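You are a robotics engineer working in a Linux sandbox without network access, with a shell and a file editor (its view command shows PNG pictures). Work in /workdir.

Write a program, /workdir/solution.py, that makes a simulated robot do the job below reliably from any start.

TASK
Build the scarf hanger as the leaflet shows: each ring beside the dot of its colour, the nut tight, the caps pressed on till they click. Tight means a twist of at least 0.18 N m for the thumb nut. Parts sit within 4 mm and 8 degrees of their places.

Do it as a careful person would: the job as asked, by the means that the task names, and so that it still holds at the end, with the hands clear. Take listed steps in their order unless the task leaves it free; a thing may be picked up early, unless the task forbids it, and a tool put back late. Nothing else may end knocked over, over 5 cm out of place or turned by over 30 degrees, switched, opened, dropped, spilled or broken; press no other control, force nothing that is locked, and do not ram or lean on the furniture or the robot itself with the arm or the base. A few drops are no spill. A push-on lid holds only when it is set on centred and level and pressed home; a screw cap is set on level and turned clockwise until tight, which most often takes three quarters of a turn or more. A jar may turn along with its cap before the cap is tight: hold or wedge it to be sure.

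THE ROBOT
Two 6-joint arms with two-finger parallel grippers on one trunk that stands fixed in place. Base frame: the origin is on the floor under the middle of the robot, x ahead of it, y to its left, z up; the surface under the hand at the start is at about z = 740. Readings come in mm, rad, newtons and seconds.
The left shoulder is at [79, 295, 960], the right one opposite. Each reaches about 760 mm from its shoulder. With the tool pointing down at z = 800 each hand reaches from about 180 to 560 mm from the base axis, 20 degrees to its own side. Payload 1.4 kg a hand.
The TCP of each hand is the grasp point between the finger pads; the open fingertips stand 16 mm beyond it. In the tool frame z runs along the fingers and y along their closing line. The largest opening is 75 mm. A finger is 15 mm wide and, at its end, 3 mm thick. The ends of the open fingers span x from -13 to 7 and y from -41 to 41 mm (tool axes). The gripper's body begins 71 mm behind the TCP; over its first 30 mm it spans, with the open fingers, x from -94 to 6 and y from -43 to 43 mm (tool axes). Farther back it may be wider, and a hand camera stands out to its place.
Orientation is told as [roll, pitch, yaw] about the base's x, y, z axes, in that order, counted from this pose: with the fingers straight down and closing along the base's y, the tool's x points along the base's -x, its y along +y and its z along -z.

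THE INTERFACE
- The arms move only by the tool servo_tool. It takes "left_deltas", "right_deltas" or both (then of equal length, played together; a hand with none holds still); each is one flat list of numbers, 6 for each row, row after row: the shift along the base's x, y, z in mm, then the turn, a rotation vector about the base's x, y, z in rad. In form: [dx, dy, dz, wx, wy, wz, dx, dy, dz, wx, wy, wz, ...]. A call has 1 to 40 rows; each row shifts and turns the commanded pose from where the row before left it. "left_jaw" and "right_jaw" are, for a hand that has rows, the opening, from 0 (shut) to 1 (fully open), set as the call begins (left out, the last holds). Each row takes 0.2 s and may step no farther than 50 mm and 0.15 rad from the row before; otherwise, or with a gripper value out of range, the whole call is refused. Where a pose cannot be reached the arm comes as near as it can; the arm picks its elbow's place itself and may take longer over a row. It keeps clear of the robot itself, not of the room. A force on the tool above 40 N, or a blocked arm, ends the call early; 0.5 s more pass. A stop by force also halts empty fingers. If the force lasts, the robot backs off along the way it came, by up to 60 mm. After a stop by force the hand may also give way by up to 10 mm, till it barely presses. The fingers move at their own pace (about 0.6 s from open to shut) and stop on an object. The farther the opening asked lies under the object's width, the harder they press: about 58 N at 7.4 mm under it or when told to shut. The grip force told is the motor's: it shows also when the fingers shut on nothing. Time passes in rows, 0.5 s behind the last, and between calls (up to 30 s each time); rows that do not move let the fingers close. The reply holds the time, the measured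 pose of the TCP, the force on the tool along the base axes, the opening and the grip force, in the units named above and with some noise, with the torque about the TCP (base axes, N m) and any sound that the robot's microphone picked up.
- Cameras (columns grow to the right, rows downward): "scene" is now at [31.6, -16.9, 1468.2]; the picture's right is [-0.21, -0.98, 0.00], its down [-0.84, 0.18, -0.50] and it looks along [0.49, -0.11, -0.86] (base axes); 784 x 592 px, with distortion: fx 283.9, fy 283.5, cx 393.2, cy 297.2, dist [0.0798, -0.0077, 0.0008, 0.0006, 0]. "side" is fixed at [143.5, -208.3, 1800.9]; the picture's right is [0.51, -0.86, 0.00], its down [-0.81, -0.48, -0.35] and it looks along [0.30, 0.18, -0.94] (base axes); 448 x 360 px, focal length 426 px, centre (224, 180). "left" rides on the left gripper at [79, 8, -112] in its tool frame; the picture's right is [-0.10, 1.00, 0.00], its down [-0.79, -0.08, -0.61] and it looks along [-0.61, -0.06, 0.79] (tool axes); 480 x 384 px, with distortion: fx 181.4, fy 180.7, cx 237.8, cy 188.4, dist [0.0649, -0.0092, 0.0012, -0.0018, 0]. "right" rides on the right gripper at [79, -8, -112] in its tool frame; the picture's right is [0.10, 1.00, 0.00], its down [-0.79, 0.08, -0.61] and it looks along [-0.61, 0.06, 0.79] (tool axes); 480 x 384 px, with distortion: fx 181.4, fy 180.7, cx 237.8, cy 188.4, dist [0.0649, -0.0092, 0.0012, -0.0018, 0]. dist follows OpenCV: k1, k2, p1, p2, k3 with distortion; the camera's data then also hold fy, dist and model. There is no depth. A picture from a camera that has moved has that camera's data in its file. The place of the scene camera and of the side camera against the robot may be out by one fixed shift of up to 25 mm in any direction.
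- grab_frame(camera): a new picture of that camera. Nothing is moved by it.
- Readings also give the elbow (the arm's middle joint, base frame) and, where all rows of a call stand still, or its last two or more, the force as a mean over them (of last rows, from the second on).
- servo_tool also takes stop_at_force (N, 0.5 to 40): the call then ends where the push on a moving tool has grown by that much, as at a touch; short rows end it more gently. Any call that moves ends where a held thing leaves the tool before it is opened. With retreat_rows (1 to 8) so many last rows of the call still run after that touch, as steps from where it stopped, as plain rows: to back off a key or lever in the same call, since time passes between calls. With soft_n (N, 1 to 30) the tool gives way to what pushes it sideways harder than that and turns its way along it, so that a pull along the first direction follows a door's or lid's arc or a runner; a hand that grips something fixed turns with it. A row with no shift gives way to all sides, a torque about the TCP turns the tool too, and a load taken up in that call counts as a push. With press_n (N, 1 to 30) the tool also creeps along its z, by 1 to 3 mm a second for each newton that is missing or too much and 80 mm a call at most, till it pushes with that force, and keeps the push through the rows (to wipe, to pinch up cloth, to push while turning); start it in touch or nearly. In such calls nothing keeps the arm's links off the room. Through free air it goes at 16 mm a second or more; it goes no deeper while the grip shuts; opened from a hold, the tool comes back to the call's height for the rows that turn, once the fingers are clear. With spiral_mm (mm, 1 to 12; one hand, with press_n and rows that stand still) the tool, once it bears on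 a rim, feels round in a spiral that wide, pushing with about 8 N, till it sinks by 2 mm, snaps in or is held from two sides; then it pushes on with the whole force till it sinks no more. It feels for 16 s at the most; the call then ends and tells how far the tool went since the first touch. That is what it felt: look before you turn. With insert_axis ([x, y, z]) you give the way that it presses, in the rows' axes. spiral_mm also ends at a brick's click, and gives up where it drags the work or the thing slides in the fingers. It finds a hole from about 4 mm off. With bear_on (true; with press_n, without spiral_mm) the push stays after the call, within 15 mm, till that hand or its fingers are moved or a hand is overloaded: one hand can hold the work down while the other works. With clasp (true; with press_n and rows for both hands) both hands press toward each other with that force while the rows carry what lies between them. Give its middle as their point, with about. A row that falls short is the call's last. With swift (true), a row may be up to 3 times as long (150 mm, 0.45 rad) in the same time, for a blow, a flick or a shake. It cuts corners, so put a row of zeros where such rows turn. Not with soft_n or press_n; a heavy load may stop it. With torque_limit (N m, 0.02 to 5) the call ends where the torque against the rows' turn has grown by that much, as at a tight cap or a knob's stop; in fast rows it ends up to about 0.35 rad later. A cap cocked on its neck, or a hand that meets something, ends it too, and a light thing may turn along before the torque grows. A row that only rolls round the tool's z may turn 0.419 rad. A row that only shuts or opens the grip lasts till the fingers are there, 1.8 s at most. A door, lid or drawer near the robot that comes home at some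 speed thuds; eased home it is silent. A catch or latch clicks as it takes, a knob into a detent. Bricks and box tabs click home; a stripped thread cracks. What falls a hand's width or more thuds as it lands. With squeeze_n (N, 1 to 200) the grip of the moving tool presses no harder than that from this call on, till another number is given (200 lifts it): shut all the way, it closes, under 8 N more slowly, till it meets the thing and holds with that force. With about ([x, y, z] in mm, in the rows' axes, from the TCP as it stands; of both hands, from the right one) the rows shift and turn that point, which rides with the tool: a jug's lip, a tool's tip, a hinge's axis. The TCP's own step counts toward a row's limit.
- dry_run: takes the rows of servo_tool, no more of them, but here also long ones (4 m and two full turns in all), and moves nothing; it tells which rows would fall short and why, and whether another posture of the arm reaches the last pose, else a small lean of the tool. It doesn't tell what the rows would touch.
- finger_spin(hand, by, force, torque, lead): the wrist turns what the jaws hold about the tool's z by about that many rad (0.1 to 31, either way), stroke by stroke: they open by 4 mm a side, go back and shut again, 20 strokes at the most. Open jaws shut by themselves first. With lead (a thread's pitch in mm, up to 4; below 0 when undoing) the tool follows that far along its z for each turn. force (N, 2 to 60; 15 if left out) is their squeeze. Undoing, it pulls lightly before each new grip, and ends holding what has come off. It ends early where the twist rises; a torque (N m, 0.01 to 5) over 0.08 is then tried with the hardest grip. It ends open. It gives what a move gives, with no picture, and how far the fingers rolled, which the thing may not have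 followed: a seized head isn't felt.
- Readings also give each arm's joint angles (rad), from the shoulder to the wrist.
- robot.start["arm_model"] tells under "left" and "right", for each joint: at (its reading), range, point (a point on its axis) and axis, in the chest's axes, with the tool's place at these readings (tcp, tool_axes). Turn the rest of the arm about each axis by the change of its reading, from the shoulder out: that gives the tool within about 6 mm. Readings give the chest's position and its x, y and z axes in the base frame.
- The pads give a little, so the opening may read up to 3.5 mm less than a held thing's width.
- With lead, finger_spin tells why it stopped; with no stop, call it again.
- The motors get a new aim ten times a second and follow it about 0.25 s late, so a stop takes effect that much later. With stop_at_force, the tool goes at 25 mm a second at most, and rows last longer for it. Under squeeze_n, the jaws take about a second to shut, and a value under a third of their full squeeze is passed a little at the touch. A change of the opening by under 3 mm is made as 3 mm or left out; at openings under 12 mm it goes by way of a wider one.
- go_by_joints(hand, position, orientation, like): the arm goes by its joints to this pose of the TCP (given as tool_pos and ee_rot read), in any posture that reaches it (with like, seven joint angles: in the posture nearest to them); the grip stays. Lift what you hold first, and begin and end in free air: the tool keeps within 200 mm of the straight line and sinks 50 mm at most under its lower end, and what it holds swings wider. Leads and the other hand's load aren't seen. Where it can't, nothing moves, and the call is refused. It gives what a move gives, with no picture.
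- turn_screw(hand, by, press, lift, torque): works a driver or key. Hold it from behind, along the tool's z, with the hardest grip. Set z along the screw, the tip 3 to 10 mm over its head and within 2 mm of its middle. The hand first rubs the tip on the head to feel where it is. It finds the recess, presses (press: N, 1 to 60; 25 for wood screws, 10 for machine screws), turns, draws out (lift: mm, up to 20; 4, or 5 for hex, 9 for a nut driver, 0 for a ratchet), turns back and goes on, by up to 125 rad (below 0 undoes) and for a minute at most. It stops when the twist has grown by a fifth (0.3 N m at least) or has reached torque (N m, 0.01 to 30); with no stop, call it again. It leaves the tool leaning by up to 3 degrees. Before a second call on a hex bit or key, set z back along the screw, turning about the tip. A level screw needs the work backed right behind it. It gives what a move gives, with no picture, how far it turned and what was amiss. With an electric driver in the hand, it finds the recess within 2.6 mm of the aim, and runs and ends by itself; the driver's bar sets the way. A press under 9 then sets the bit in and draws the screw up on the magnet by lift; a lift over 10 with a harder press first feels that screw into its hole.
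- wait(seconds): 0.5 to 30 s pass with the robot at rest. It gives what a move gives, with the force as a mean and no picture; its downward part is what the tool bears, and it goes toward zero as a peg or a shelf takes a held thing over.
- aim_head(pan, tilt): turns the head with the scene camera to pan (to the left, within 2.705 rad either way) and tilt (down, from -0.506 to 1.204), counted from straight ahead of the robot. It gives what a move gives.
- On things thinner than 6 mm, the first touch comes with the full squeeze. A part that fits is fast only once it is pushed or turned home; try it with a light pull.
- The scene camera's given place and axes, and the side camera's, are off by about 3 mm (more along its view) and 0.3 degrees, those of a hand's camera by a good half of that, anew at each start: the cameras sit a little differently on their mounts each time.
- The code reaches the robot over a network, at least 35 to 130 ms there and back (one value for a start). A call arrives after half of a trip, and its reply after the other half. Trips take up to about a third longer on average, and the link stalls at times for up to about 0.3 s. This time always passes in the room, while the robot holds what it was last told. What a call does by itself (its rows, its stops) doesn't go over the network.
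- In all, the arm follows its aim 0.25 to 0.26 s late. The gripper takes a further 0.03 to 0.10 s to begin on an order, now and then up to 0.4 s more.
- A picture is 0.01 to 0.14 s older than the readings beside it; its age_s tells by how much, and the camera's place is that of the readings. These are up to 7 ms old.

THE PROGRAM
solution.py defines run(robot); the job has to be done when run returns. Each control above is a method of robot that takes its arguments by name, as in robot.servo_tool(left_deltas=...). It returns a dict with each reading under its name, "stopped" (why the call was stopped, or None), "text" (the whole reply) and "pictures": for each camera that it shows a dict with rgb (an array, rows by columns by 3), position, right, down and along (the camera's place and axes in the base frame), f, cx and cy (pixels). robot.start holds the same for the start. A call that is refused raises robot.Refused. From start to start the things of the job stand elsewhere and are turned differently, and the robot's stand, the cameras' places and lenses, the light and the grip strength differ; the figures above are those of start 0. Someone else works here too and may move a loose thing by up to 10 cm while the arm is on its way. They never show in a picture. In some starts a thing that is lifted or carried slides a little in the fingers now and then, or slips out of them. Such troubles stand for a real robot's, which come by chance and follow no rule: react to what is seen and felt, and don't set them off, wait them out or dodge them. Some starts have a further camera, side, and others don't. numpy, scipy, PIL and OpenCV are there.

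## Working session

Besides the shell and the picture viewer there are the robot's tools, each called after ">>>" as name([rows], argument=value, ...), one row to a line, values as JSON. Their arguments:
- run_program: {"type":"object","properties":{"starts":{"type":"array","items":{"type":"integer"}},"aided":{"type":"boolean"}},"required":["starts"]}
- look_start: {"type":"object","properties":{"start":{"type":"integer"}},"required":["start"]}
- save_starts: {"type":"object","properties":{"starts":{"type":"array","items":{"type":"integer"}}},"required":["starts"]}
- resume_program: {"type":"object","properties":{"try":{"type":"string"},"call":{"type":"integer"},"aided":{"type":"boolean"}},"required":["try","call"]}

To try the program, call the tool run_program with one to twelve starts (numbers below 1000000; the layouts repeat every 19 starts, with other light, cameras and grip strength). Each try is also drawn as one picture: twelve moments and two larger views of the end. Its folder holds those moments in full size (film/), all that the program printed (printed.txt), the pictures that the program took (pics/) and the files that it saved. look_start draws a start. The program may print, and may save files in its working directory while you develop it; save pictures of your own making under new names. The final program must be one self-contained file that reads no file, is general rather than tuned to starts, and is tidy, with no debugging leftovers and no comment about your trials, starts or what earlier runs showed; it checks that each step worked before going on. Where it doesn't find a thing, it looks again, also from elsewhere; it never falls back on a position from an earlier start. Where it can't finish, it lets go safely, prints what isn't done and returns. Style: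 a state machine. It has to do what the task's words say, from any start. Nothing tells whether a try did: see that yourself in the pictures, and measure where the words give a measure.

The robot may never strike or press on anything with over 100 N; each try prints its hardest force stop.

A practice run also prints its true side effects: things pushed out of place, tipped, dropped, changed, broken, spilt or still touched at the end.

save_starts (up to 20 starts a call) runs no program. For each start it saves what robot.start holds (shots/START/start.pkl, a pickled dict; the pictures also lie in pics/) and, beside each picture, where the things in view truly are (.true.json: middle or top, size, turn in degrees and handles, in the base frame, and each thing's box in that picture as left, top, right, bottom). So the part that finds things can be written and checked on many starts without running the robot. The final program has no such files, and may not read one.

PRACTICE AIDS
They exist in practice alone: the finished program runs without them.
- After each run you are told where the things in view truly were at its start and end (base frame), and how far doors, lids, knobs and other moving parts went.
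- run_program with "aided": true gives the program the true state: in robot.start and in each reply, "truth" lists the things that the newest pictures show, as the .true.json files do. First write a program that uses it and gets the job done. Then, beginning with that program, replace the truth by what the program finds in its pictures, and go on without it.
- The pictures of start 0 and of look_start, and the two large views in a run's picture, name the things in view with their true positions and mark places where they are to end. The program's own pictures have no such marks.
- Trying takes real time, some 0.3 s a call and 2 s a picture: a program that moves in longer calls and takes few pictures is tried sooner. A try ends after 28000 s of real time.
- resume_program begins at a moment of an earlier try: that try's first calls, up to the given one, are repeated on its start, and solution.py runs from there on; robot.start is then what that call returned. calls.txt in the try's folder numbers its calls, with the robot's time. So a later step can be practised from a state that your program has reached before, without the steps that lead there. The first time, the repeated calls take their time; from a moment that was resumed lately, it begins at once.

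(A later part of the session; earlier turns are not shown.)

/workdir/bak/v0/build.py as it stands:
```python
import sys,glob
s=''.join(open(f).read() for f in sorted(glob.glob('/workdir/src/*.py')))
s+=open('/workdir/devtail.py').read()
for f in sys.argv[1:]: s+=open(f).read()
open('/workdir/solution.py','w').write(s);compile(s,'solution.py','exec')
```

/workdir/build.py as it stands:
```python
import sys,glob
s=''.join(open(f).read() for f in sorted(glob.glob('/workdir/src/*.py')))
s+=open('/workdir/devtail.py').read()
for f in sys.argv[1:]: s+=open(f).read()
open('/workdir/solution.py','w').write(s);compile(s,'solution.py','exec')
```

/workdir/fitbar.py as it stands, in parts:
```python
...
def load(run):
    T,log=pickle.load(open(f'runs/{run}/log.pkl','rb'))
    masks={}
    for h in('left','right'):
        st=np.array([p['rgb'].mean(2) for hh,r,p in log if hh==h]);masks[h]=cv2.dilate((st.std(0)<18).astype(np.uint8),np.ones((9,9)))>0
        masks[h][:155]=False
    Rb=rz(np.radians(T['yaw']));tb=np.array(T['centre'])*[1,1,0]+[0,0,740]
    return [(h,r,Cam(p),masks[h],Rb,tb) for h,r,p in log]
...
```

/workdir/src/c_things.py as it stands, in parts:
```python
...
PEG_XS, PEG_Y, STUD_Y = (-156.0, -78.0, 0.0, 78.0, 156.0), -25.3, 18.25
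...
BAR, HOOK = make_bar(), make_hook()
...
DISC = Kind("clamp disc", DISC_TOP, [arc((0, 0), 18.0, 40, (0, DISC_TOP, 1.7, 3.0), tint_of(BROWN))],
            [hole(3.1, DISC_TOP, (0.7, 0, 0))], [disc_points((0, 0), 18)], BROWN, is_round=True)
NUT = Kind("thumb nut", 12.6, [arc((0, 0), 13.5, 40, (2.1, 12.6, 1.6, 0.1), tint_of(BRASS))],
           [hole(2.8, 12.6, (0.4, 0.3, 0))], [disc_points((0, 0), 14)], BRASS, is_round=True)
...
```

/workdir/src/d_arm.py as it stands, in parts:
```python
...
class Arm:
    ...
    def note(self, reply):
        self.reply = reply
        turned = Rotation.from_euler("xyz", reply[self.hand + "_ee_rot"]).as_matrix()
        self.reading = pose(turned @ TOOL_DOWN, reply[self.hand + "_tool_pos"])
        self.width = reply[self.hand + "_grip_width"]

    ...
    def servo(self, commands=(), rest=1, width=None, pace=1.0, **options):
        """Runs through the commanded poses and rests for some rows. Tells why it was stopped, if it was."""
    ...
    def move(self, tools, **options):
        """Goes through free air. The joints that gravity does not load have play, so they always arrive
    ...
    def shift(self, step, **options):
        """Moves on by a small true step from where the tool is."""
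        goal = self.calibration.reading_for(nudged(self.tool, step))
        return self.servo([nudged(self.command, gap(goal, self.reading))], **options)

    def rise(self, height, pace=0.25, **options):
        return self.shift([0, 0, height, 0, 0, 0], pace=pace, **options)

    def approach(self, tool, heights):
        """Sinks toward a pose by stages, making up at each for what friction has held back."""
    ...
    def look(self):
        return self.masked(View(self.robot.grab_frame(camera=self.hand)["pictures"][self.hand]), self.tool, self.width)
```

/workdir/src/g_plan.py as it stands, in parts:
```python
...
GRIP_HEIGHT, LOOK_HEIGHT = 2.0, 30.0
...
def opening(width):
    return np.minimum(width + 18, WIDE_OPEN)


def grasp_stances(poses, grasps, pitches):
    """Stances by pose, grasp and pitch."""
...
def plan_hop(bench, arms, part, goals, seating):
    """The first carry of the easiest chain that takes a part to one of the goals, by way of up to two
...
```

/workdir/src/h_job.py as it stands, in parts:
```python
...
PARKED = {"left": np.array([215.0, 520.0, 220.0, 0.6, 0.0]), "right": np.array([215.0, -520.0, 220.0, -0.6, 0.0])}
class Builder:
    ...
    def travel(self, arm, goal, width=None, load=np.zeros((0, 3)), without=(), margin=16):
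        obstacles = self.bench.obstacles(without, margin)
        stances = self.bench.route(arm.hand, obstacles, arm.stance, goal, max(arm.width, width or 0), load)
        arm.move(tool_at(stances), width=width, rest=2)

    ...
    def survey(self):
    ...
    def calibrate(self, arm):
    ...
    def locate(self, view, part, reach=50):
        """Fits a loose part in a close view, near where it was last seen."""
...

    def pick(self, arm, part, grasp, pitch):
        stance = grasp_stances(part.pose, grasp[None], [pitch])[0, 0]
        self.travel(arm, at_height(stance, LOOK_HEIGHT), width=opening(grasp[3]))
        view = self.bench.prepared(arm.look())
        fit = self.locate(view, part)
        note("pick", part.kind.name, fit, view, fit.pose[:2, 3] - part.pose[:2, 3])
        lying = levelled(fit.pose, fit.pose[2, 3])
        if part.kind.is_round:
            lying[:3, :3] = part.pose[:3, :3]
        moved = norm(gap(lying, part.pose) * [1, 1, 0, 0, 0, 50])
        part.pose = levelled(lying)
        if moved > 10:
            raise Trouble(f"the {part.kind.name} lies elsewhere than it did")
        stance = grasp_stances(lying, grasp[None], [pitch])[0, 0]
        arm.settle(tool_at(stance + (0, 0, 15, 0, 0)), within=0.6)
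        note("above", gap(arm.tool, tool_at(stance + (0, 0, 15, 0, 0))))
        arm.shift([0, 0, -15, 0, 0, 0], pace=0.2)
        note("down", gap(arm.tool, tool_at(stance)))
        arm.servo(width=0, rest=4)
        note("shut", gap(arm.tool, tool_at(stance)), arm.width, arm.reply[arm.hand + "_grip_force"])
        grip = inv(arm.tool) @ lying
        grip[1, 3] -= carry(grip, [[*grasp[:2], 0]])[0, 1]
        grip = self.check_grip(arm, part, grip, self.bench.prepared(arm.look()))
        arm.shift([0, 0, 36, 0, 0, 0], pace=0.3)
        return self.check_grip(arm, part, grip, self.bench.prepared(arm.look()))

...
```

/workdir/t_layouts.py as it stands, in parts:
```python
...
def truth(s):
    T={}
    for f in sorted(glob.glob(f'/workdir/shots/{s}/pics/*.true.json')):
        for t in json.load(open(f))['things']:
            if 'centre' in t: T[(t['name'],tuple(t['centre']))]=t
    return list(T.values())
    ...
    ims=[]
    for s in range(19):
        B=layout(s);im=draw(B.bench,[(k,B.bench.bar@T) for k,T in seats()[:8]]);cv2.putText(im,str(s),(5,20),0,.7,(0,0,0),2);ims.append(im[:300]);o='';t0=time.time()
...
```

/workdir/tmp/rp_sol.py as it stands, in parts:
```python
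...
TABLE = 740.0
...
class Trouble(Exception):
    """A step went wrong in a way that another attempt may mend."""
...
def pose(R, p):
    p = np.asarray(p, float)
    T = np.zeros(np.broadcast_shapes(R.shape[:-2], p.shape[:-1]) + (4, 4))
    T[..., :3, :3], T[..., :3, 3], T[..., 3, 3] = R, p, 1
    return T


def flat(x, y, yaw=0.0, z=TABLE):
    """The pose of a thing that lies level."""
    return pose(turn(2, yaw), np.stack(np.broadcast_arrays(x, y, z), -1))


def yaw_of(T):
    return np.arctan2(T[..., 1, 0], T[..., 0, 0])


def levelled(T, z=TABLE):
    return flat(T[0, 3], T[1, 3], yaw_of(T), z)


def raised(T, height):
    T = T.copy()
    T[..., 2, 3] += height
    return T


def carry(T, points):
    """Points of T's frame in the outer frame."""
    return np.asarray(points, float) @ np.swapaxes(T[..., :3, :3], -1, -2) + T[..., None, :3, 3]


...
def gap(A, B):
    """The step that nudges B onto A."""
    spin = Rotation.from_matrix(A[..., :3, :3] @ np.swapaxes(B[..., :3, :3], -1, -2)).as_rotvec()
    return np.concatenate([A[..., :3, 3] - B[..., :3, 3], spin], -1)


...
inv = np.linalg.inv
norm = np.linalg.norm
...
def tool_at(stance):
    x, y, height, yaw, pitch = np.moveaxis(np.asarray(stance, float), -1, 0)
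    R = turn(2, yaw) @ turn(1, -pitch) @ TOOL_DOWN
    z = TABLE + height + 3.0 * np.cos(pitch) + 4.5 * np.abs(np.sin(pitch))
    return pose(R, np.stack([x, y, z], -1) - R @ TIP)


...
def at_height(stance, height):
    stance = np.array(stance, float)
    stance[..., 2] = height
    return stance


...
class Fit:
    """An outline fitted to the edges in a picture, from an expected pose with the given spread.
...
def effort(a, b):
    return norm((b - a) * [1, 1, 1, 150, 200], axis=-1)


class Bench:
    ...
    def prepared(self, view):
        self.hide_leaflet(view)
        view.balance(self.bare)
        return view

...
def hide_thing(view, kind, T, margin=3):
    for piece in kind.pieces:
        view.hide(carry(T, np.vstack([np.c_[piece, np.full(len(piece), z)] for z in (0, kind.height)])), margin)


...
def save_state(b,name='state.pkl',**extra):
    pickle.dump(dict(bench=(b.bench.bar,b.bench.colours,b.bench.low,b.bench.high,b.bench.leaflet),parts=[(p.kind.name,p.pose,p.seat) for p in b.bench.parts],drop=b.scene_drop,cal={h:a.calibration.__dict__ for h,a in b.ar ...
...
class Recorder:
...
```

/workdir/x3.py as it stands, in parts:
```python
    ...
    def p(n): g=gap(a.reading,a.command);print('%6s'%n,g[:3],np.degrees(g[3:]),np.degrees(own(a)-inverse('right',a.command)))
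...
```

View /workdir/tmp/a.png

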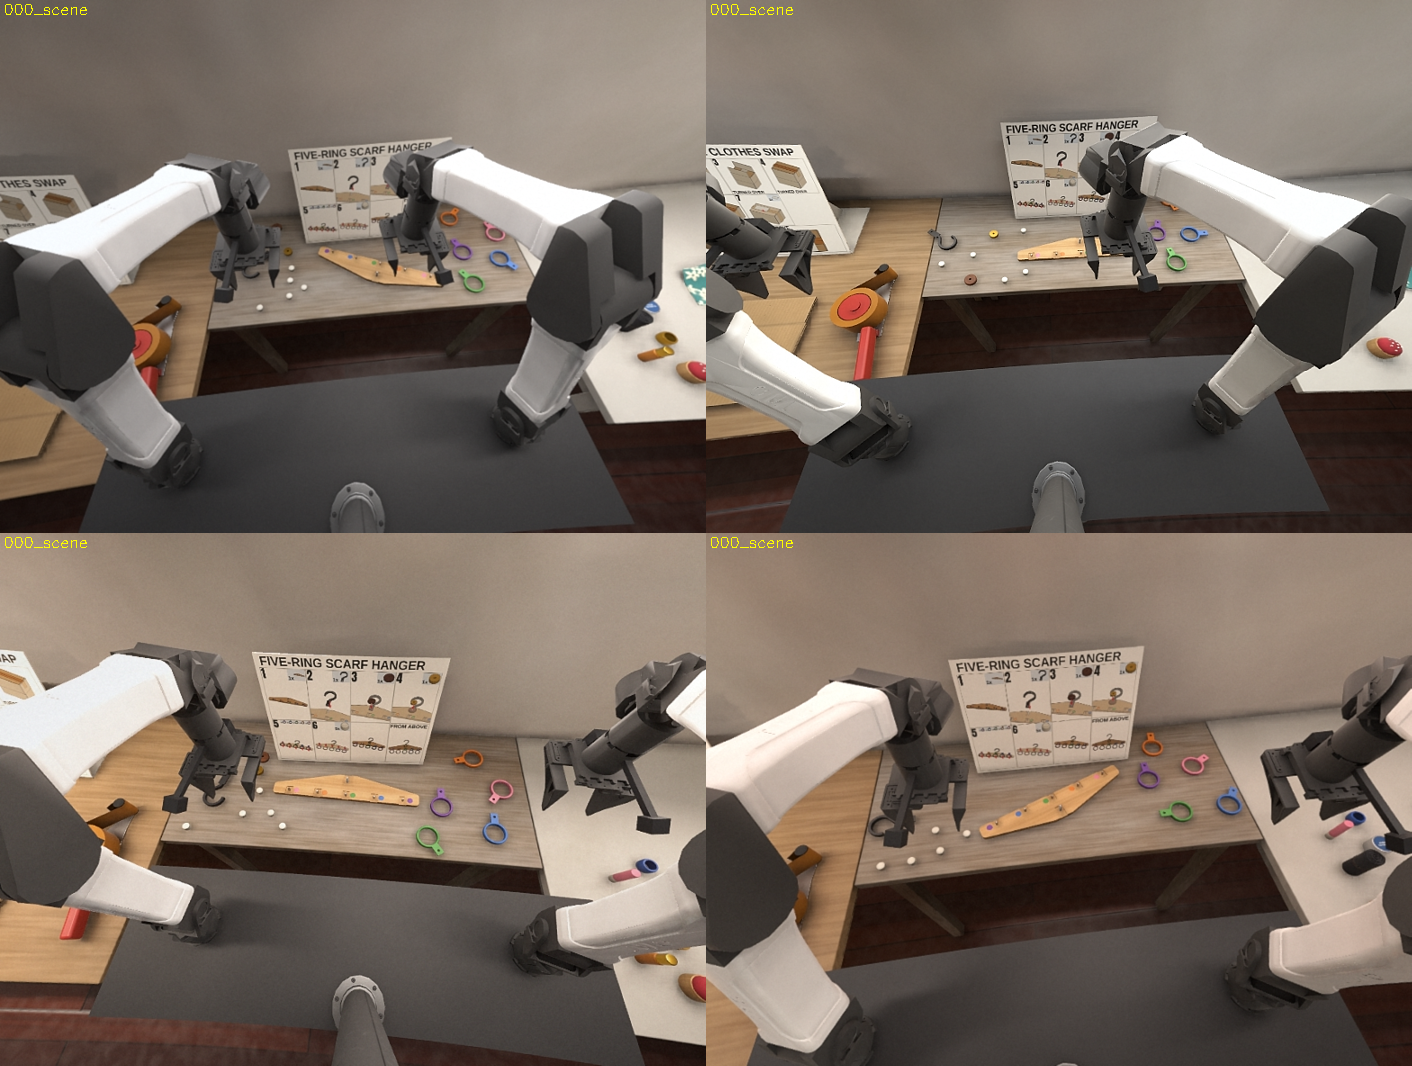

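```bash
cd /workdir; head -3 t_layouts.py; cat > tmp/t12.py <<'E'
import sys;sys.path.insert(0,'/workdir')
from t_layouts import *
s=12;d=pickle.load(open(f'/workdir/shots/{s}/start.pkl','rb'));tr=truth(s)
b=[t for t in tr if t['name']=='hanger bar'][0];tb=flat(*b['centre'][:2],np.radians(b['yaw']));print(b['centre'],[t['name'] for t in tr])
print(pickle.load(open('/workdir/tmp/lay12.pkl','rb')))
E
python3 tmp/t12.py
```

```text
import glob,json,os,sys
for f in sorted(glob.glob('/workdir/src/*.py')): exec(open(f).read().replace('if fit.share > 0.4 else None','if fit.share > 0.1 else None'))
exec(open('/workdir/devtail.py').read())
[482.0, -119.0, 755.0] ['hanger bar', 'hanger ring', 'hanger ring', 'hanger ring', 'hanger ring', 'hanger ring', 'hanger hook', 'clamp disc', 'thumb nut', 'ring cap', 'ring cap', 'ring cap', 'ring cap', 'ring cap', 'leaflet', 'red tape gun']
(array([ 351., -279.]), array([746., 203.]), None, ['pink', 'orange', 'green', 'blue', 'purple'])
```

```bash
cd /workdir; sed -i "s|fit.share > 0.1 else|fit.share > -1 else|" t_layouts.py; rm tmp/lay12.pkl; sed -i 's/    for s in range(19):/    for s in map(int,sys.argv[1:]) if sys.argv[1:] else range(19):/; s/mont.mont(ims,.\/workdir\/tmp\/a.png.,4,.75)/mont.mont(ims,"\/workdir\/tmp\/a.png",4,.75)/' t_layouts.py; time python3 t_layouts.py 2>&1 | tail -15
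```

```text
11  h4.4 c2.0 t2.2 p1.2 o3.0 g1.1 b1.1 p1.2 c1.0 c1.0 c1.8 c2.0 c2.0 3s
bar 102 [-12.59  -7.59  -9.85  -0.    -0.     0.01]
12  h1.3 c3.5 t2.2 pXX oXX g8.3 bXX pXX c2.4 c3.4 c2.0 c2.6 c2.4 14s
bar 129 [  1.23  -6.54 -12.31  -0.01  -0.    -0.  ]
13  h2.5 c3.0 t1.0 p4.5 o3.6 g1.2 b1.1 p1.2 cXX c1.0 c1.0 c1.1 c2.4 4s
bar 105 [  9.21  -8.52 -19.73   0.    -0.    -0.  ]
14  h4.7 c1.0 t1.0 p1.1 o1.9 g1.2 b1.1 p1.1 cXX c1.0 c1.0 c1.1 c2.0 3s
bar 94 [ -2.93   9.66 -12.96   0.    -0.    -0.  ]
15  h2.0 cXX t1.3 p1.2 o1.0 g1.0 b1.9 p2.2 cXX c1.0 c1.0 c1.0 c1.0 4s
bar 125 [-10.29  11.94  -0.95   0.    -0.     0.  ]
16  h3.7 c2.4 t1.6 p1.1 o3.6 g1.1 b1.1 p1.1 c1.0 c1.0 c1.0 c2.0 c2.0 3s
bar 110 [ -0.73  11.5  -15.78   0.    -0.    -0.  ]
17  h2.1 c1.0 t2.4 p1.1 o1.9 g1.2 b1.0 p2.0 c2.0 cXX c1.0 c1.2 c1.0 4s
bar 141 [10.83 11.13 -4.83  0.01  0.    0.  ]
18  h2.2 c3.5 t2.0 pXX o5.8 g1.7 b1.2 p2.0 c3.4 c2.0 c2.0 c2.0 c1.0 8s
real	1m37.109s
user	1m25.665s
sys	0m7.785s
```

View /workdir/tmp/a.png

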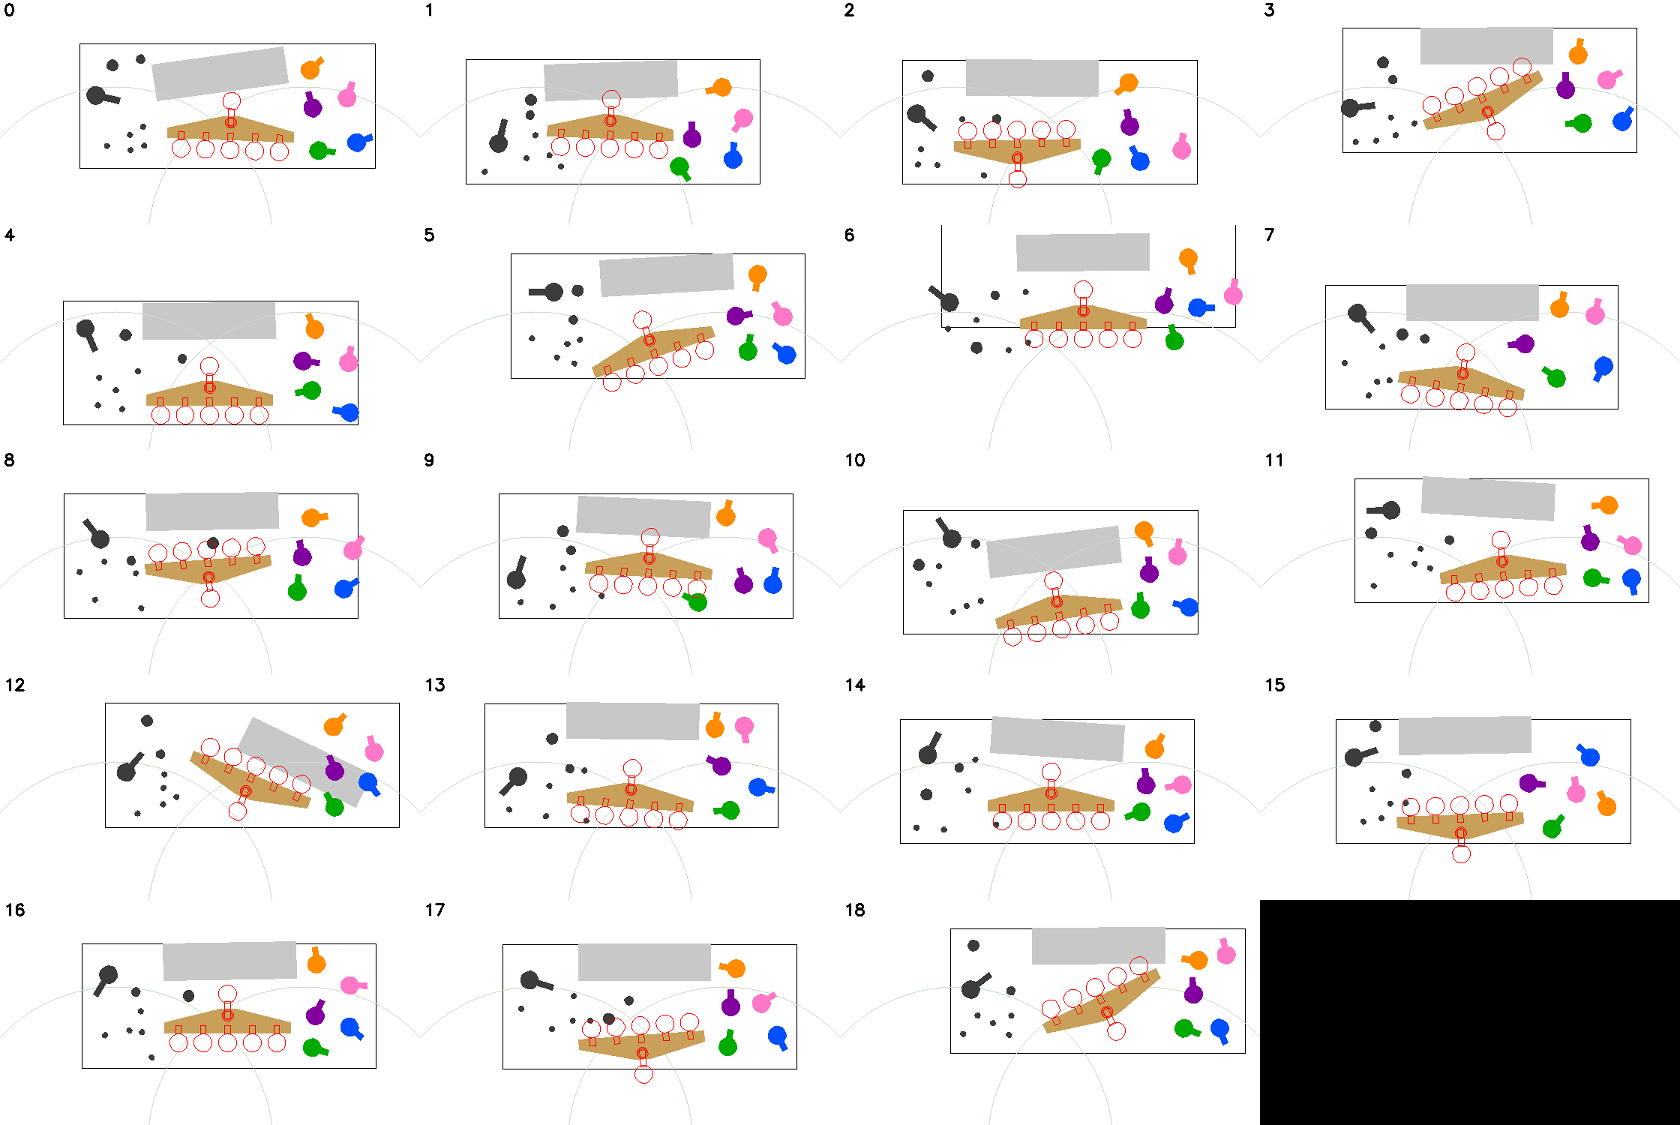

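```bash
cd /workdir; python3 - <<'E'
s=open('src/h_job.py').read()
i=s.index("    def pick(self")
s=s[:i]+'''    def pick(self, hop, part):
        arm, grasp = hop.arm, hop.grasp
        stance = grasp_stances(part.pose, grasp[None], [hop.pitch])[0, 0]
        self.travel(arm, at_height(stance, LOOK_HEIGHT), width=opening(grasp[3]))
        view = self.bench.prepared(arm.look())
        fit = self.locate(view, part)
        note("pick", part.kind.name, fit, view, fit.pose[:2, 3] - part.pose[:2, 3])
        lying = levelled(fit.pose, fit.pose[2, 3])
        if part.kind.is_round:
            lying[:3, :3] = part.pose[:3, :3]
        moved = norm(gap(lying, part.pose) * [1, 1, 0, 0, 0, 50])
        part.pose = levelled(lying)
        if moved > 10:
            raise Trouble(f"the {part.kind.name} lies elsewhere than it did")
        tool = tool_at(grasp_stances(lying, grasp[None], [hop.pitch])[0, 0])
        arm.approach(tool, (16, 8, 3, 0))
        arm.servo(width=0, rest=4)
        note("shut", gap(arm.tool, tool), arm.width, arm.reply[arm.hand + "_grip_force"])
        if not -4.5 < arm.width - grasp[3] < 3:
            raise Trouble(f"the fingers did not close on the {part.kind.name}")
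        grip = inv(arm.tool) @ lying
        grip[1, 3] -= carry(grip, [[*grasp[:2], 0]])[0, 1]
        grip = self.check_grip(arm, part, grip, self.bench.prepared(arm.look()))
        arm.rise(36)
        return self.check_grip(arm, part, grip, self.bench.prepared(arm.look()))

    def check_grip(self, arm, part, grip, view):
        spread = [1.5, 1.5, 0.3] + ([0.005, 0.005, 1e-4] if part.kind.is_round else [0.008, 0.008, 0.05])
        fit = Fit(view, part.kind.outline, arm.tool @ grip, spread, (4, 3, 2, 1.5, 1.5))
        g = gap(inv(arm.tool) @ fit.pose, grip)
        note("grip", fit, view, g[:3], np.degrees(g[3:]), arm.width)
        return inv(arm.tool) @ fit.pose

    def fit_bar(self, view, hidden):
        shown = view.hidden.copy()
        for kind, T in hidden:
            hide_thing(view, kind, T, 2)
        fit = Fit(view, self.bench.bar_outline, self.bench.bar, [4, 4, 1.5, 0.005, 0.005, 0.02])
        note("bar", fit, view)
        view.hidden = shown
        return fit

    def carry_to(self, hop, part, grip, lift):
        stance = grasp_stances(hop.goal, hop.end_grasp[None], [hop.pitch])[0, 0]
        load = carry(grip, np.c_[part.kind.rim[::4, :2], np.zeros(len(part.kind.rim[::4]))])
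        self.travel(hop.arm, stance + (0, 0, lift, 0, 0), load=load, without=[part])
        return stance

    def lay(self, hop, part, grip):
        arm = hop.arm
        stance = self.carry_to(hop, part, grip, 30)
        grip = self.check_grip(arm, part, grip, self.bench.prepared(arm.look()))
        tool = tool_at(stance)
        arm.rise(TABLE - (arm.tool @ grip)[2, 3] - 1)
        note("laid", (arm.tool @ grip)[:3, 3])
        part.pose = levelled(arm.tool @ grip)
        arm.servo(width=opening(hop.grasp[3]), rest=3)
        arm.rise(36)

    def sight(self, arm, part, grip, seat):
        """The grip, and the step that would take the part onto its seat."""
        view = self.bench.prepared(arm.look())
        grip = self.check_grip(arm, part, grip, view)
        held = arm.tool @ grip
        fit = self.fit_bar(view, [(part.kind, held)] + [(p.kind, p.pose) for p in self.bench.parts if p is not part])
        self.bench.bar = levelled(fit.pose)
        goal = levelled(fit.pose @ seat, (fit.pose @ seat)[2, 3])
        if part.kind.is_round:
            goal = flat(*goal[:2, 3], yaw_of(held), goal[2, 3])
        note("sight", gap(held, goal)[:3], np.degrees(gap(held, goal)[3:]))
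        return grip, goal

    def align(self, arm, part, grip, seat, lift):
        grip, goal = self.sight(arm, part, grip, seat)
        arm.move([raised(goal @ inv(grip), lift + 7)])
        for height in (5, 3.5, 2.5, 1.5):
            grip, goal = self.sight(arm, part, grip, seat)
            miss = raised(goal, lift + height)[:3, 3] - (arm.tool @ grip)[:3, 3]
            arm.shift(np.r_[miss * [0.8, 0.8, 1], 0, 0, 0], pace=0.1)
        return self.sight(arm, part, grip, seat)
'''
open('src/h_job.py','w').write(s)
E
cat > x4.py <<'E'
def F(a): return np.array(a.reply.get(a.hand+'_mean force',a.reply[a.hand+'_ft_force']))
def part_of(b,kind,k=0): return [p for p in b.bench.parts if p.kind is kind and not p.seat][k]
def fetch(b,part,seat,lift):
    for k in range(6):
        hop=plan_hop(b.bench,list(b.arms.values()),part,(b.bench.bar@seat)[None],True)
        print('HOP',part.kind.name,hop.arm.hand,hop.grasp,hop.pitch,hop.goal[:3,3],hop.is_last,hop.cost)
        for a in b.arms.values():
            if a is not hop.arm and effort(a.stance,PARKED[a.hand])>30: b.travel(a,PARKED[a.hand])
        try: grip=b.pick(hop,part)
        except Trouble as e: print('TROUBLE',e);continue
        if hop.is_last: b.carry_to(hop,part,grip,lift+12);return hop,grip
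        b.lay(hop,part,grip)
def put(b,part,seat,lift):
    hop,grip=fetch(b,part,seat,lift);a=hop.arm
    grip,goal=b.align(a,part,grip,seat,lift)
    h=lambda:gap(a.tool@grip,goal)[:3]
    for to in (lift-2,lift-5):
        a.rise(to-h()[2],pace=.08,rest=3);print('SUNK',to,h(),F(a))
    b.sight(a,part,grip,seat)
    if h()[2]>lift-3.2: print('BLOCKED');return hop,grip,goal,False
    a.rise(-1-h()[2],pace=.1,rest=3);print('DOWN',h(),F(a));b.sight(a,part,grip,seat)
    return hop,grip,goal,True
def leave(b,hop,part,seat):
    a=hop.arm;a.servo(width=hop.grasp[3]+9,rest=3);a.rise(35)
    part.pose=b.bench.bar@seat;part.seat=1;v=b.bench.prepared(a.look());f=b.fit_bar(v,[(p.kind,p.pose) for p in b.bench.parts])
    r=Fit(v,part.kind.outline,f.pose@seat,[.5,.5,3,.1,.1,.1]);g=gap(inv(f.pose)@r.pose,seat);note('SEATED',r,v,g[:3],np.degrees(g[3:]))
E
cat > x5.py <<'E'
def run(robot):
    robot=Recorder(robot);b=Builder(robot);b.survey()
    for a in b.arms.values(): b.calibrate(a)
    save_state(b,'state0.pkl');print('STATE0',robot.n)
    for k,(kind,seat,lift) in enumerate(((HOOK,flat(0,STUD_Y,0,0),23.2),(DISC,flat(0,STUD_Y,0,11),19.6))):
        part=part_of(b,kind);hop,grip,goal,ok=put(b,part,seat,lift)
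        if not ok: save_state(b,'blocked.pkl',grip=grip,goal=goal);print('STATE blocked',robot.n);return
        leave(b,hop,part,seat);save_state(b,f'state{k+1}.pkl');print('STATE',k+1,robot.n)
    part=part_of(b,NUT);seat=flat(0,STUD_Y,0,20);hop,grip=fetch(b,part,seat,10.6);grip,goal=b.align(hop.arm,part,grip,seat,10.6)
    save_state(b,'state3.pkl',grip=grip,goal=goal,hand=hop.arm.hand);print('STATE 3',robot.n)
E
python3 build.py x4.py x5.py
```

```text
(no output)
```

>>> run_program(starts=[14,4])

```text
start 14: the program crashed; ended at 114 s after 48 calls; force stops 0; side effects: none; picture: runs/013_start14/film.png
truly, at the start (base frame, mm): hanger bar middle [440.0, -3.0, 755.0], turned -90.0 degrees; hanger ring middle [484.0, -406.0, 746.0], turned 9.0 degrees; hanger ring middle [609.0, -337.0, 746.0], turned -119.0 degrees; hanger ring middle [396.0, -277.0, 746.0], turned 19.0 degrees; hanger ring middle [369.0, -402.0, 746.0], turned -150.0 degrees; hanger ring middle [497.0, -303.0, 746.0], turned -86.0 degrees; hanger hook middle [603.0, 378.0, 746.0], turned 63.0 degrees; clamp disc middle [455.0, 393.0, 744.0], turned -165.0 degrees; thumb nut middle [540.0, 289.0, 746.0], turned 11.0 degrees; ring cap middle [359.0, 172.0, 747.0], turned 24.0 degrees; ring cap middle [566.0, 238.0, 747.0], turned -81.0 degrees; ring cap middle [343.0, 338.0, 747.0], turned 68.0 degrees; ring cap middle [468.0, 260.0, 747.0], turned 81.0 degrees; ring cap middle [349.0, 425.0, 747.0], turned -90.0 degrees; red tape gun middle [224.0, 584.0, 769.0], turned 10.0 degrees; leaflet middle [625.0, -21.0, 888.0], turned -94.0 degrees
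truly, at the end (base frame, mm): hanger bar middle [440.0, -3.0, 755.0], turned -90.0 degrees; hanger ring middle [484.0, -406.0, 746.0], turned 9.0 degrees; hanger ring middle [609.0, -337.0, 746.0], turned -119.0 degrees; hanger ring middle [396.0, -277.0, 746.0], turned 19.0 degrees; hanger ring middle [369.0, -402.0, 746.0], turned -150.0 degrees; hanger ring middle [497.0, -303.0, 746.0], turned -86.0 degrees; hanger hook middle [545.0, 380.0, 746.0], turned 63.0 degrees; clamp disc middle [455.0, 393.0, 744.0], turned -165.0 degrees; thumb nut middle [540.0, 289.0, 746.0], turned 11.0 degrees; ring cap middle [359.0, 172.0, 747.0], turned 24.0 degrees; ring cap middle [566.0, 238.0, 747.0], turned -81.0 degrees; ring cap middle [343.0, 338.0, 747.0], turned 68.0 degrees; ring cap middle [468.0, 260.0, 747.0], turned 81.0 degrees; ring cap middle [349.0, 425.0, 747.0], turned -90.0 degrees; rolled undercap middle [210.0, -625.0, 775.0], turned -90.0 degrees; lip balm middle [290.0, -625.0, 772.0], turned -90.0 degrees
truly, parts that move: brown carton right wall turns from 90 (shut) to 0 (open) degrees: 2 at the start, 2 to 2 on the way, 2 at the end
 r[ -0.03   0.01 123.33] sw-0.04
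TROUBLE the hook is not where it was
HOP hook left [-13.09  88.95   0.56   7.8 ] 0.0 [346.14  31.3  740.  ] False 4.646385163068771
  lag [-1.1 -2.3 -1.4] [-0.1   0.04 -0.35]
locate n38/0.32 p[593.39 345.86 739.36] r[-0.09 -0.   62.41] sw0.20 n14/0.17 p[531.23 445.21 740.21] r[ -0.01  -0.03 179.65] sw0.06 n18/0.20 p[576.15 430.19 739.21] r[ -0.01   0.04 140.66] sw0.05
TROUBLE the hook is not where it was
HOP hook left [-13.09  88.95   0.56   7.8 ] 0.0 [346.14  31.3  740.  ] False 4.646385163068771
  lag [ 1.  -1.3  0.4] [ 0.06 -0.47 -0.34]
locate n34/0.29 p[592.34 347.43 737.32] r[-0.21 -0.01 62.59] sw0.18 n15/0.19 p[531.13 446.57 739.8 ] r[ -0.01   0.01 179.24] sw-0.00 n6/0.05 p[566.39 430.57 739.29] r[ -0.02   0.02 149.57] sw-0.18
TROUBLE the hook is not where it was
HOP hook left [-13.09  88.95   0.56   7.8 ] 0.0 [346.14  31.3  740.  ] False 4.646385163068771
  lag [ 2.3 -0.9  4. ] [ 0.12 -0.52 -0.34]
locate n21/0.18 p[594.43 345.06 741.26] r[ 0.04  0.01 65.41] sw0.03 n13/0.17 p[531.41 446.48 740.17] r[  0.02  -0.   179.85] sw-0.08 n18/0.16 p[594.89 360.59 736.76] r[-0.12  0.06 73.69] sw0.39
TROUBLE the hook is not where it was
HOP hook left [-13.09  88.95   0.56   7.8 ] 0.0 [346.14  31.3  740.  ] False 4.646385163068771
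  lag [ 0.6 -1.7  1. ] [-0.08 -0.25 -0.41]
locate n30/0.26 p[593.24 345.99 739.82] r[-0.05  0.01 63.19] sw0.03 n13/0.16 p[531.13 447.08 739.96] r[  0.01   0.03 179.56] sw0.17 n13/0.16 p[578.68 425.37 740.48] r[  0.02  -0.03 137.08] sw-0.02
TROUBLE the hook is not where it was
HOP hook left [-13.09  88.95   0.56   7.8 ] 0.0 [346.14  31.3  740.  ] False 4.646385163068771
  lag [ 0.9 -1.5  1.5] [-0.08 -0.19 -0.23]
locate n40/0.35 p[592.31 347.29 737.95] r[-0.17 -0.03 63.46] sw0.02 n15/0.19 p[531.18 446.73 740.44] r[  0.04   0.01 179.49] sw0.16 n11/0.11 p[571.75 429.4  739.5 ] r[ -0.01   0.   143.04] sw-0.05
TROUBLE the hook is not where it was
Traceback (most recent call last):
  File "solution.py", line 1255, in run
    part=part_of(b,kind);hop,grip,goal,ok=put(b,part,seat,lift)
                                          ~~~^^^^^^^^^^^^^^^^^^
  File "solution.py", line 1237, in put
    hop,grip=fetch(b,part,seat,lift);a=hop.arm
    ^^^^^^^^
TypeError: cannot unpack non-iterable NoneType object

start 4: the program crashed; ended at 195 s after 122 calls; force stops 0; side effects: none; picture: runs/013_start4/film.png
truly, at the start (base frame, mm): hanger bar middle [300.0, 2.0, 755.0], turned -90.0 degrees; hanger ring middle [409.0, -441.0, 746.0], turned -98.0 degrees; hanger ring middle [514.0, -327.0, 746.0], turned -66.0 degrees; hanger ring middle [307.0, -310.0, 746.0], turned 8.0 degrees; hanger ring middle [241.0, -430.0, 746.0], turned -9.0 degrees; hanger ring middle [401.0, -306.0, 746.0], turned 173.0 degrees; hanger hook middle [483.0, 387.0, 746.0], turned -67.0 degrees; clamp disc middle [485.0, 269.0, 744.0], turned -32.0 degrees; thumb nut middle [410.0, 89.0, 746.0], turned 44.0 degrees; ring cap middle [310.0, 300.0, 747.0], turned -158.0 degrees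; ring cap middle [250.0, 280.0, 747.0], turned -122.0 degrees; ring cap middle [262.0, 357.0, 747.0], turned 88.0 degrees; ring cap middle [370.0, 230.0, 747.0], turned -27.0 degrees; ring cap middle [349.0, 353.0, 747.0], turned 45.0 degrees; rolled undercap middle [110.0, -625.0, 775.0], turned -90.0 degrees; leaflet middle [528.0, 2.0, 888.0], turned -90.0 degrees
truly, at the end (base frame, mm): hanger bar middle [300.0, 2.0, 755.0], turned -90.0 degrees; hanger ring middle [409.0, -441.0, 746.0], turned -98.0 degrees; hanger ring middle [514.0, -327.0, 746.0], turned -66.0 degrees; hanger ring middle [307.0, -310.0, 746.0], turned 8.0 degrees; hanger ring middle [241.0, -430.0, 746.0], turned -9.0 degrees; hanger ring middle [401.0, -306.0, 746.0], turned 173.0 degrees; hanger hook middle [361.0, 0.0, 746.0], turned -91.0 degrees; clamp disc middle [317.0, 1.0, 756.0], turned -26.0 degrees; thumb nut middle [354.0, 50.0, 746.0], turned 108.0 degrees; ring cap middle [310.0, 300.0, 747.0], turned -158.0 degrees; ring cap middle [250.0, 280.0, 747.0], turned -122.0 degrees; ring cap middle [262.0, 357.0, 747.0], turned 88.0 degrees; ring cap middle [370.0, 230.0, 747.0], turned -27.0 degrees; ring cap middle [349.0, 353.0, 747.0], turned 45.0 degrees; leaflet middle [528.0, 2.0, 888.0], turned -90.0 degrees; lip balm middle [190.0, -625.0, 772.0], turned -90.0 degrees
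] [ 0.16 -0.17  0.  ]
DOWN [-2.3  -0.85 -0.65] [-0.91  1.06  1.55]
grip n25/0.51 p[316.54  -4.19 750.82] r[ 0.26 -0.22  6.59] sw-0.14 [ 0.3  -0.25 -0.02] [-0.05 -0.07  0.  ] 34.00
bar n82/0.80 p[299.7   -4.11 739.93] r[ -0.12  -0.21 -90.06] sw0.02
sight [-1.43 -0.1  -0.07] [ 0.28 -0.19  0.  ]
bar n98/0.92 p[299.61  -3.95 740.18] r[ -0.19  -0.01 -90.1 ] sw-0.02
SEATED n41/0.64 p[317.12  -4.34 750.62] r[  4.51   0.66 -89.59] sw-0.02 [ 0.36 -0.78 -0.5 ] [4.7  0.69 0.48]
STATE 2 111
HOP thumb nut left [ 0.    0.   -0.31 28.  ] 0.4188790204786391 [317.95  -4.13 760.  ] True 2.3707783222198486
  lag [ 0.2 -1.5  2.9] [-0.1  -0.12 -0.57]
locate n52/0.81 p[407.16  85.04 739.64] r[-0.05  0.03 -0.  ] sw-0.11
pick thumb nut n52/0.81 p[407.16  85.04 739.64] r[-0.05  0.03 -0.  ] sw-0.11 [-1.23  1.82]
  lag [-0.5 -0.6  0.1] [-0.19  0.38 -0.55]
  stage 8 [-0.72 -0.7  -0.37]
  stage 3 [ 0.63 -0.87  1.29]
  stage 0 [-1.43  0.21 -1.51]
shut [-1.14  0.3  -1.51  0.    0.01 -0.  ] 25.20 60.40
grip n32/0.73 p[406.96  85.08 739.7 ] r[0.01 0.01 0.  ] sw-0.06 [ 0.16  0.07 -0.14] [-0.    0.01  0.  ] 25.20
grip n11/1.00 p[404.45  87.12 770.54] r[ 0.41  0.47 -0.04] sw-0.02 [-0.9  -0.07  0.32] [-0.    0.02  0.  ] 25.20
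Traceback (most recent call last):
  File "solution.py", line 1258, in run
    part=part_of(b,NUT);seat=flat(0,STUD_Y,0,20);hop,grip=fetch(b,part,seat,10.6);grip,goal=b.align(hop.arm,part,grip,seat,10.6)
                                                          ~~~~~^^^^^^^^^^^^^^^^^^
  File "solution.py", line 1234, in fetch
    if hop.is_last: b.carry_to(hop,part,grip,lift+12);return hop,grip
                    ~~~~~~~~~~^^^^^^^^^^^^^^^^^^^^^^^
  File "solution.py", line 1137, in carry_to
    self.travel(hop.arm, stance + (0, 0, lift, 0, 0), load=load, without=[part])
    ~~~~~~~~~~~^^^^^^^^^^^^^^^^^^^^^^^^^^^^^^^^^^^^^^^^^^^^^^^^^^^^^^^^^^^^^^^^^
  File "solution.py", line 1028, in travel
    arm.move(tool_at(stances), width=width, rest=2)
    ~~~~~~~~^^^^^^^^^^^^^^^^^^^^^^^^^^^^^^^^^^^^^^^
  File "solution.py", line 671, in move
    raise Trouble(f"the {self.hand} arm was stopped: {self.reply['stopped']}")
<run_path>.Trouble: the left arm was stopped: stopped in row 6 (left hand): the held thing left the tool; the commanded pose is now the measured one
```

```bash
cd /workdir; grep -v "^bar\|lag" runs/013_start4/printed.txt | cut -c1-170 | head -90; ls runs/013_start4 | tr '\n' ' '; ls runs/013_start14 | tr '\n' ' '
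```

```text
calib 0.23
calib 1.86
calib 1.66
calib 3.69
calib 5.19
calib 4.19
calib 5.11
calib 0.05
calib 0.27
calib 3.00
calib 3.13
calib 3.26
calib 4.83
calib 6.19
STATE0 34
HOP hook left [-24.32  72.29   1.4    7.8 ] 0.2792526803190927 [317.42  -3.63 740.  ] True 1.6946196556091309
locate n65/0.49 p[434.87 367.45 739.9 ] r[  0.18   0.18 -66.45] sw-0.17 n37/0.43 p[570.06 398.9  736.54] r[-0.07 -0.   93.39] sw0.04 n59/0.44 p[430.98 383.53 739.22] r[  
TROUBLE the hook is not where it was
HOP hook left [-24.32  72.29   1.4    7.8 ] 0.2792526803190927 [317.42  -3.63 740.  ] True 1.6946196556091309
locate n97/0.74 p[438.63 367.7  737.3 ] r[ -0.36   0.1  -66.71] sw-0.01 n40/0.48 p[569.24 401.62 736.92] r[-0.14  0.03 96.  ] sw-0.03 n54/0.41 p[431.08 383.85 738.92] r[ 
pick hook n97/0.74 p[438.63 367.7  737.3 ] r[ -0.36   0.1  -66.71] sw-0.01 [-1.48  3.77]
  stage 8 [-0.77  0.52  0.68]
  stage 3 [ 0.15  0.81 -0.62]
  stage 0 [ 1.43 -0.57  1.16]
shut [ 1.63 -0.67  0.86 -0.   -0.   -0.  ] 8.20 59.90
grip n36/0.38 p[439.86 366.08 737.47] r[  0.6   -0.27 -64.9 ] sw0.08 [-0.84 -0.79  0.07] [-0.36 -0.64 -1.79] 8.20
grip n43/0.46 p[438.48 364.64 767.51] r[ -0.78  -0.03 -65.06] sw-0.02 [-1.32 -0.61  0.57] [-0.01  0.7   0.23] 8.20
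grip n69/0.73 p[318.17  -6.85 774.21] r[  0.29   0.17 -86.33] sw0.06 [-0.54 -2.1   0.12] [-0.55  0.04 -1.69] 8.20
sight [ 0.76 -4.08 34.91] [ 0.18 -0.29  3.83]
grip n72/0.77 p[318.47  -2.21 769.48] r[  0.56   0.03 -89.59] sw0.06 [-0.01  0.02 -0.05] [-0.02 -0.02  0.01] 8.20
sight [ 1.1   0.86 30.45] [ 0.03 -0.56  0.55]
grip n70/0.74 p[316.96  -2.72 766.81] r[  0.48   0.23 -89.73] sw0.08 [-0.02 -0.01  0.02] [-0.05 -0.08 -0.04] 8.20
sight [-0.37  0.4  27.64] [ 0.23 -0.48  0.39]
grip n68/0.72 p[317.03  -2.78 766.14] r[  0.49   0.2  -89.76] sw0.07 [ 0.02  0.02 -0.04] [ 0.03 -0.02  0.02] 8.20
sight [-0.35  0.33 26.94] [ 0.2  -0.49  0.34]
grip n71/0.76 p[316.92  -2.55 764.14] r[  0.29   0.31 -89.79] sw0.05 [-0.04  0.02 -0.06] [0.03 0.06 0.04] 8.20
sight [-0.44  0.31 24.68] [ 0.31 -0.29  0.26]
grip n72/0.77 p[316.91  -2.64 764.2 ] r[  0.22   0.29 -89.81] sw0.06 [-0.    0.01 -0.06] [0.05 0.06 0.01] 8.20
sight [-0.53  0.34 24.87] [ 0.29 -0.22  0.26]
SUNK 21.2 [ 0.15 -0.44 21.55] [-1.08  1.21  0.6 ]
SUNK 18.2 [ 0.15 -0.73 19.14] [-0.37  0.61  0.6 ]
grip n69/0.73 p[317.73  -3.68 758.54] r[  0.11   0.06 -89.95] sw0.07 [-0.14  0.06 -0.02] [0.21 0.11 0.06] 8.20
sight [ 0.09 -0.89 19.37] [ 0.06 -0.11  0.08]
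DOWN [ 0.21 -1.42  1.24] [0.16 0.24 1.99]
grip n43/0.47 p[317.73  -4.5  740.71] r[  0.41  -0.03 -89.81] sw0.09 [-0.14 -0.09 -0.1 ] [ 0.03 -0.12 -0.18] 8.20
sight [-0.1  -1.27  1.52] [-0.03 -0.41  0.41]
SEATED n94/0.71 p[317.15  -3.85 738.36] r[ -0.19  -0.75 -90.11] sw0.12 [ 0.47 -0.9  -0.94] [-0.05 -0.66  0.09]
STATE 1 66
HOP clamp disc left [ 0.    0.   -1.36 36.  ] 0.5585053606381855 [357.59 111.33 740.  ] False 2.974775791168213
locate n55/0.86 p[482.18 266.45 737.76] r[0.08 0.12 0.  ] sw-0.14
pick clamp disc n55/0.86 p[482.18 266.45 737.76] r[0.08 0.12 0.  ] sw-0.14 [-0.09  3.07]
  stage 8 [-0.04 -0.33  0.95]
  stage 3 [ 0.13 -0.68  0.36]
  stage 0 [ 0.3  -0.8  -0.67]
shut [-0.68 -0.63 -0.89 -0.    0.    0.  ] 34.60 60.10
grip n45/0.88 p[481.35 266.58 737.71] r[-0.02  0.07 -0.  ] sw-0.09 [ 0.29  0.05 -0.11] [ 0.06 -0.01 -0.04] 34.60
grip n39/0.81 p[479.48 266.21 768.87] r[ 0.08  0.64 -0.06] sw-0.09 [-0.11 -0.06  0.19] [ 0.03  0.07 -0.02] 34.60
grip n42/0.82 p[357.31 112.69 770.23] r[ 0.15 -0.    0.36] sw-0.08 [-0.06 -0.03  0.08] [ 0.03 -0.   -0.02] 34.60
laid [357.02 111.56 739.07]
HOP clamp disc left [ 0.    0.   -1.15 36.  ] 0.0 [317.83  -3.24 751.  ] True 1.0
locate n52/0.81 p[358.28 112.21 740.35] r[-0.    0.01  0.  ] sw-0.12
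pick clamp disc n52/0.81 p[358.28 112.21 740.35] r[-0.    0.01  0.  ] sw-0.12 [1.26 0.65]
  stage 8 [-0.39  0.29  0.8 ]
  stage 3 [0.08 0.03 0.5 ]
  stage 0 [-0.11 -0.28 -0.91]
shut [ 0.07  0.15 -1.2   0.   -0.   -0.  ] 34.00 59.90
grip n30/0.61 p[358.45 112.35 740.24] r[ 0.09 -0.04 -0.  ] sw-0.30 [0.06 0.05 0.11] [-0.08  0.07  0.  ] 34.00
grip n29/0.60 p[356.9  113.07 771.97] r[ 0.46  0.32 -0.01] sw-0.14 [-0.11 -0.06  0.2 ] [ 0.    0.16 -0.  ] 34.00
grip n28/0.58 p[317.53  -3.56 782.61] r[ 0.23 -0.15  6.24] sw-0.20 [-0.06 -0.11  0.21] [-0.03  0.13  0.  ] 34.00
sight [ 0.05  0.83 31.47] [ 0.24 -0.13  0.  ]
grip n29/0.60 p[317.28  -3.69 776.67] r[-0.03 -0.11  6.7 ] sw-0.13 [-0.21 -0.05  0.24] [-0.02  0.17  0.  ] 34.00
sight [-0.13  0.58 25.7 ] [-0.01 -0.11 -0.  ]
grip n25/0.52 p[317.36  -4.17 776.14] r[ 0.06 -0.1   6.7 ] sw-0.11 [-0.05 -0.05  0.12] [-0.03  0.14  0.  ] 34.00
sight [ 0.12  0.08 25.15] [ 0.07 -0.09  0.  ]
grip n28/0.58 p[318.02  -4.85 774.83] r[ 0.11 -0.21  6.7 ] sw-0.14 [-0.22  0.02  0.2 ] [-0.03  0.13  0.  ] 34.00
sight [ 0.49 -0.54 24.01] [ 0.14 -0.2   0.  ]
grip n31/0.65 p[318.14  -5.61 772.63] r[ 0.12 -0.22  6.59] sw-0.20 [-0.06 -0.01  0.19] [-0.03  0.11  0.  ] 34.00
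sight [ 0.36 -1.49 21.65] [ 0.14 -0.2   0.  ]
grip n25/0.52 p[318.32  -3.42 771.19] r[ 0.34 -0.02  6.7 ] sw-0.14 [-0.05  0.03  0.08] [0.01 0.1  0.  ] 34.00
sight [-0.89  0.04 19.74] [0.34 0.02 0.  ]
SUNK 17.6 [-1.64 -1.04 18.23] [-0.57  0.74  0.48]
SUNK 14.600000000000001 [-1.74 -1.05 15.23] [-0.06  0.08  0.5 ]
grip n33/0.67 p[317.5   -4.27 766.81] r[ 0.14 -0.18  6.59] sw-0.24 [ 0.19  0.15 -0.14] [ 0.02 -0.06 -0.  ] 34.00
sight [-0.55 -0.19 16.07] [ 0.16 -0.17  0.  ]
DOWN [-2.3  -0.85 -0.65] [-0.91  1.06  1.55]
grip n25/0.51 p[316.54  -4.19 750.82] r[ 0.26 -0.22  6.59] sw-0.14 [ 0.3  -0.25 -0.02] [-0.05 -0.07  0.  ] 34.00
sight [-1.43 -0.1  -0.07] [ 0.28 -0.19  0.  ]
SEATED n41/0.64 p[317.12  -4.34 750.62] r[  4.51   0.66 -89.59] sw-0.02 [ 0.36 -0.78 -0.5 ] [4.7  0.69 0.48]
STATE 2 111
HOP thumb nut left [ 0.    0.   -0.31 28.  ] 0.4188790204786391 [317.95  -4.13 760.  ] True 2.3707783222198486
calls.pkl calls.txt film film.png o001_bar.png o002_bar.png o003_bar.png o004_bar.png o005_bar.png o006_bar.png o007_bar.png o008_bar.png o009_bar.png o010_bar.png o011_bar.png o012_bar.png o013_bar.png o014_bar.png o015_pick.png o016_grip.png o017_grip.png o018_grip.png o019_bar.png o020_grip.png o021_bar.png o022_grip.png o023_bar.png o024_grip.png o025_bar.png o026_grip.png o027_bar.png o028_grip.png o029_bar.png o030_grip.png o031_bar.png o032_grip.png o033_bar.png o034_bar.png o035_SEATED.png o036_pick.png o037_grip.png o038_grip.png o039_grip.png o040_pick.png o041_grip.png o042_grip.png o043_grip.png o044_bar.png o045_grip.png o046_bar.png o047_grip.png o048_bar.png o049_grip.png o050_bar.png o051_grip.png o052_bar.png o053_grip.png o054_bar.png o055_grip.png o056_bar.png o057_grip.png o058_bar.png o059_bar.png o060_SEATED.png o061_pick.png o062_grip.png o063_grip.png pics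 printed.txt solution.py state0.pkl state1.pkl state2.pkl calls.pkl calls.txt film film.png o001_bar.png o002_bar.png o003_bar.png o004_bar.png o005_bar.png o006_bar.png o007_bar.png o008_bar.png o009_bar.png o010_bar.png o011_bar.png o012_bar.png o013_bar.png o014_bar.png pics printed.txt solution.py state0.pkl 
```

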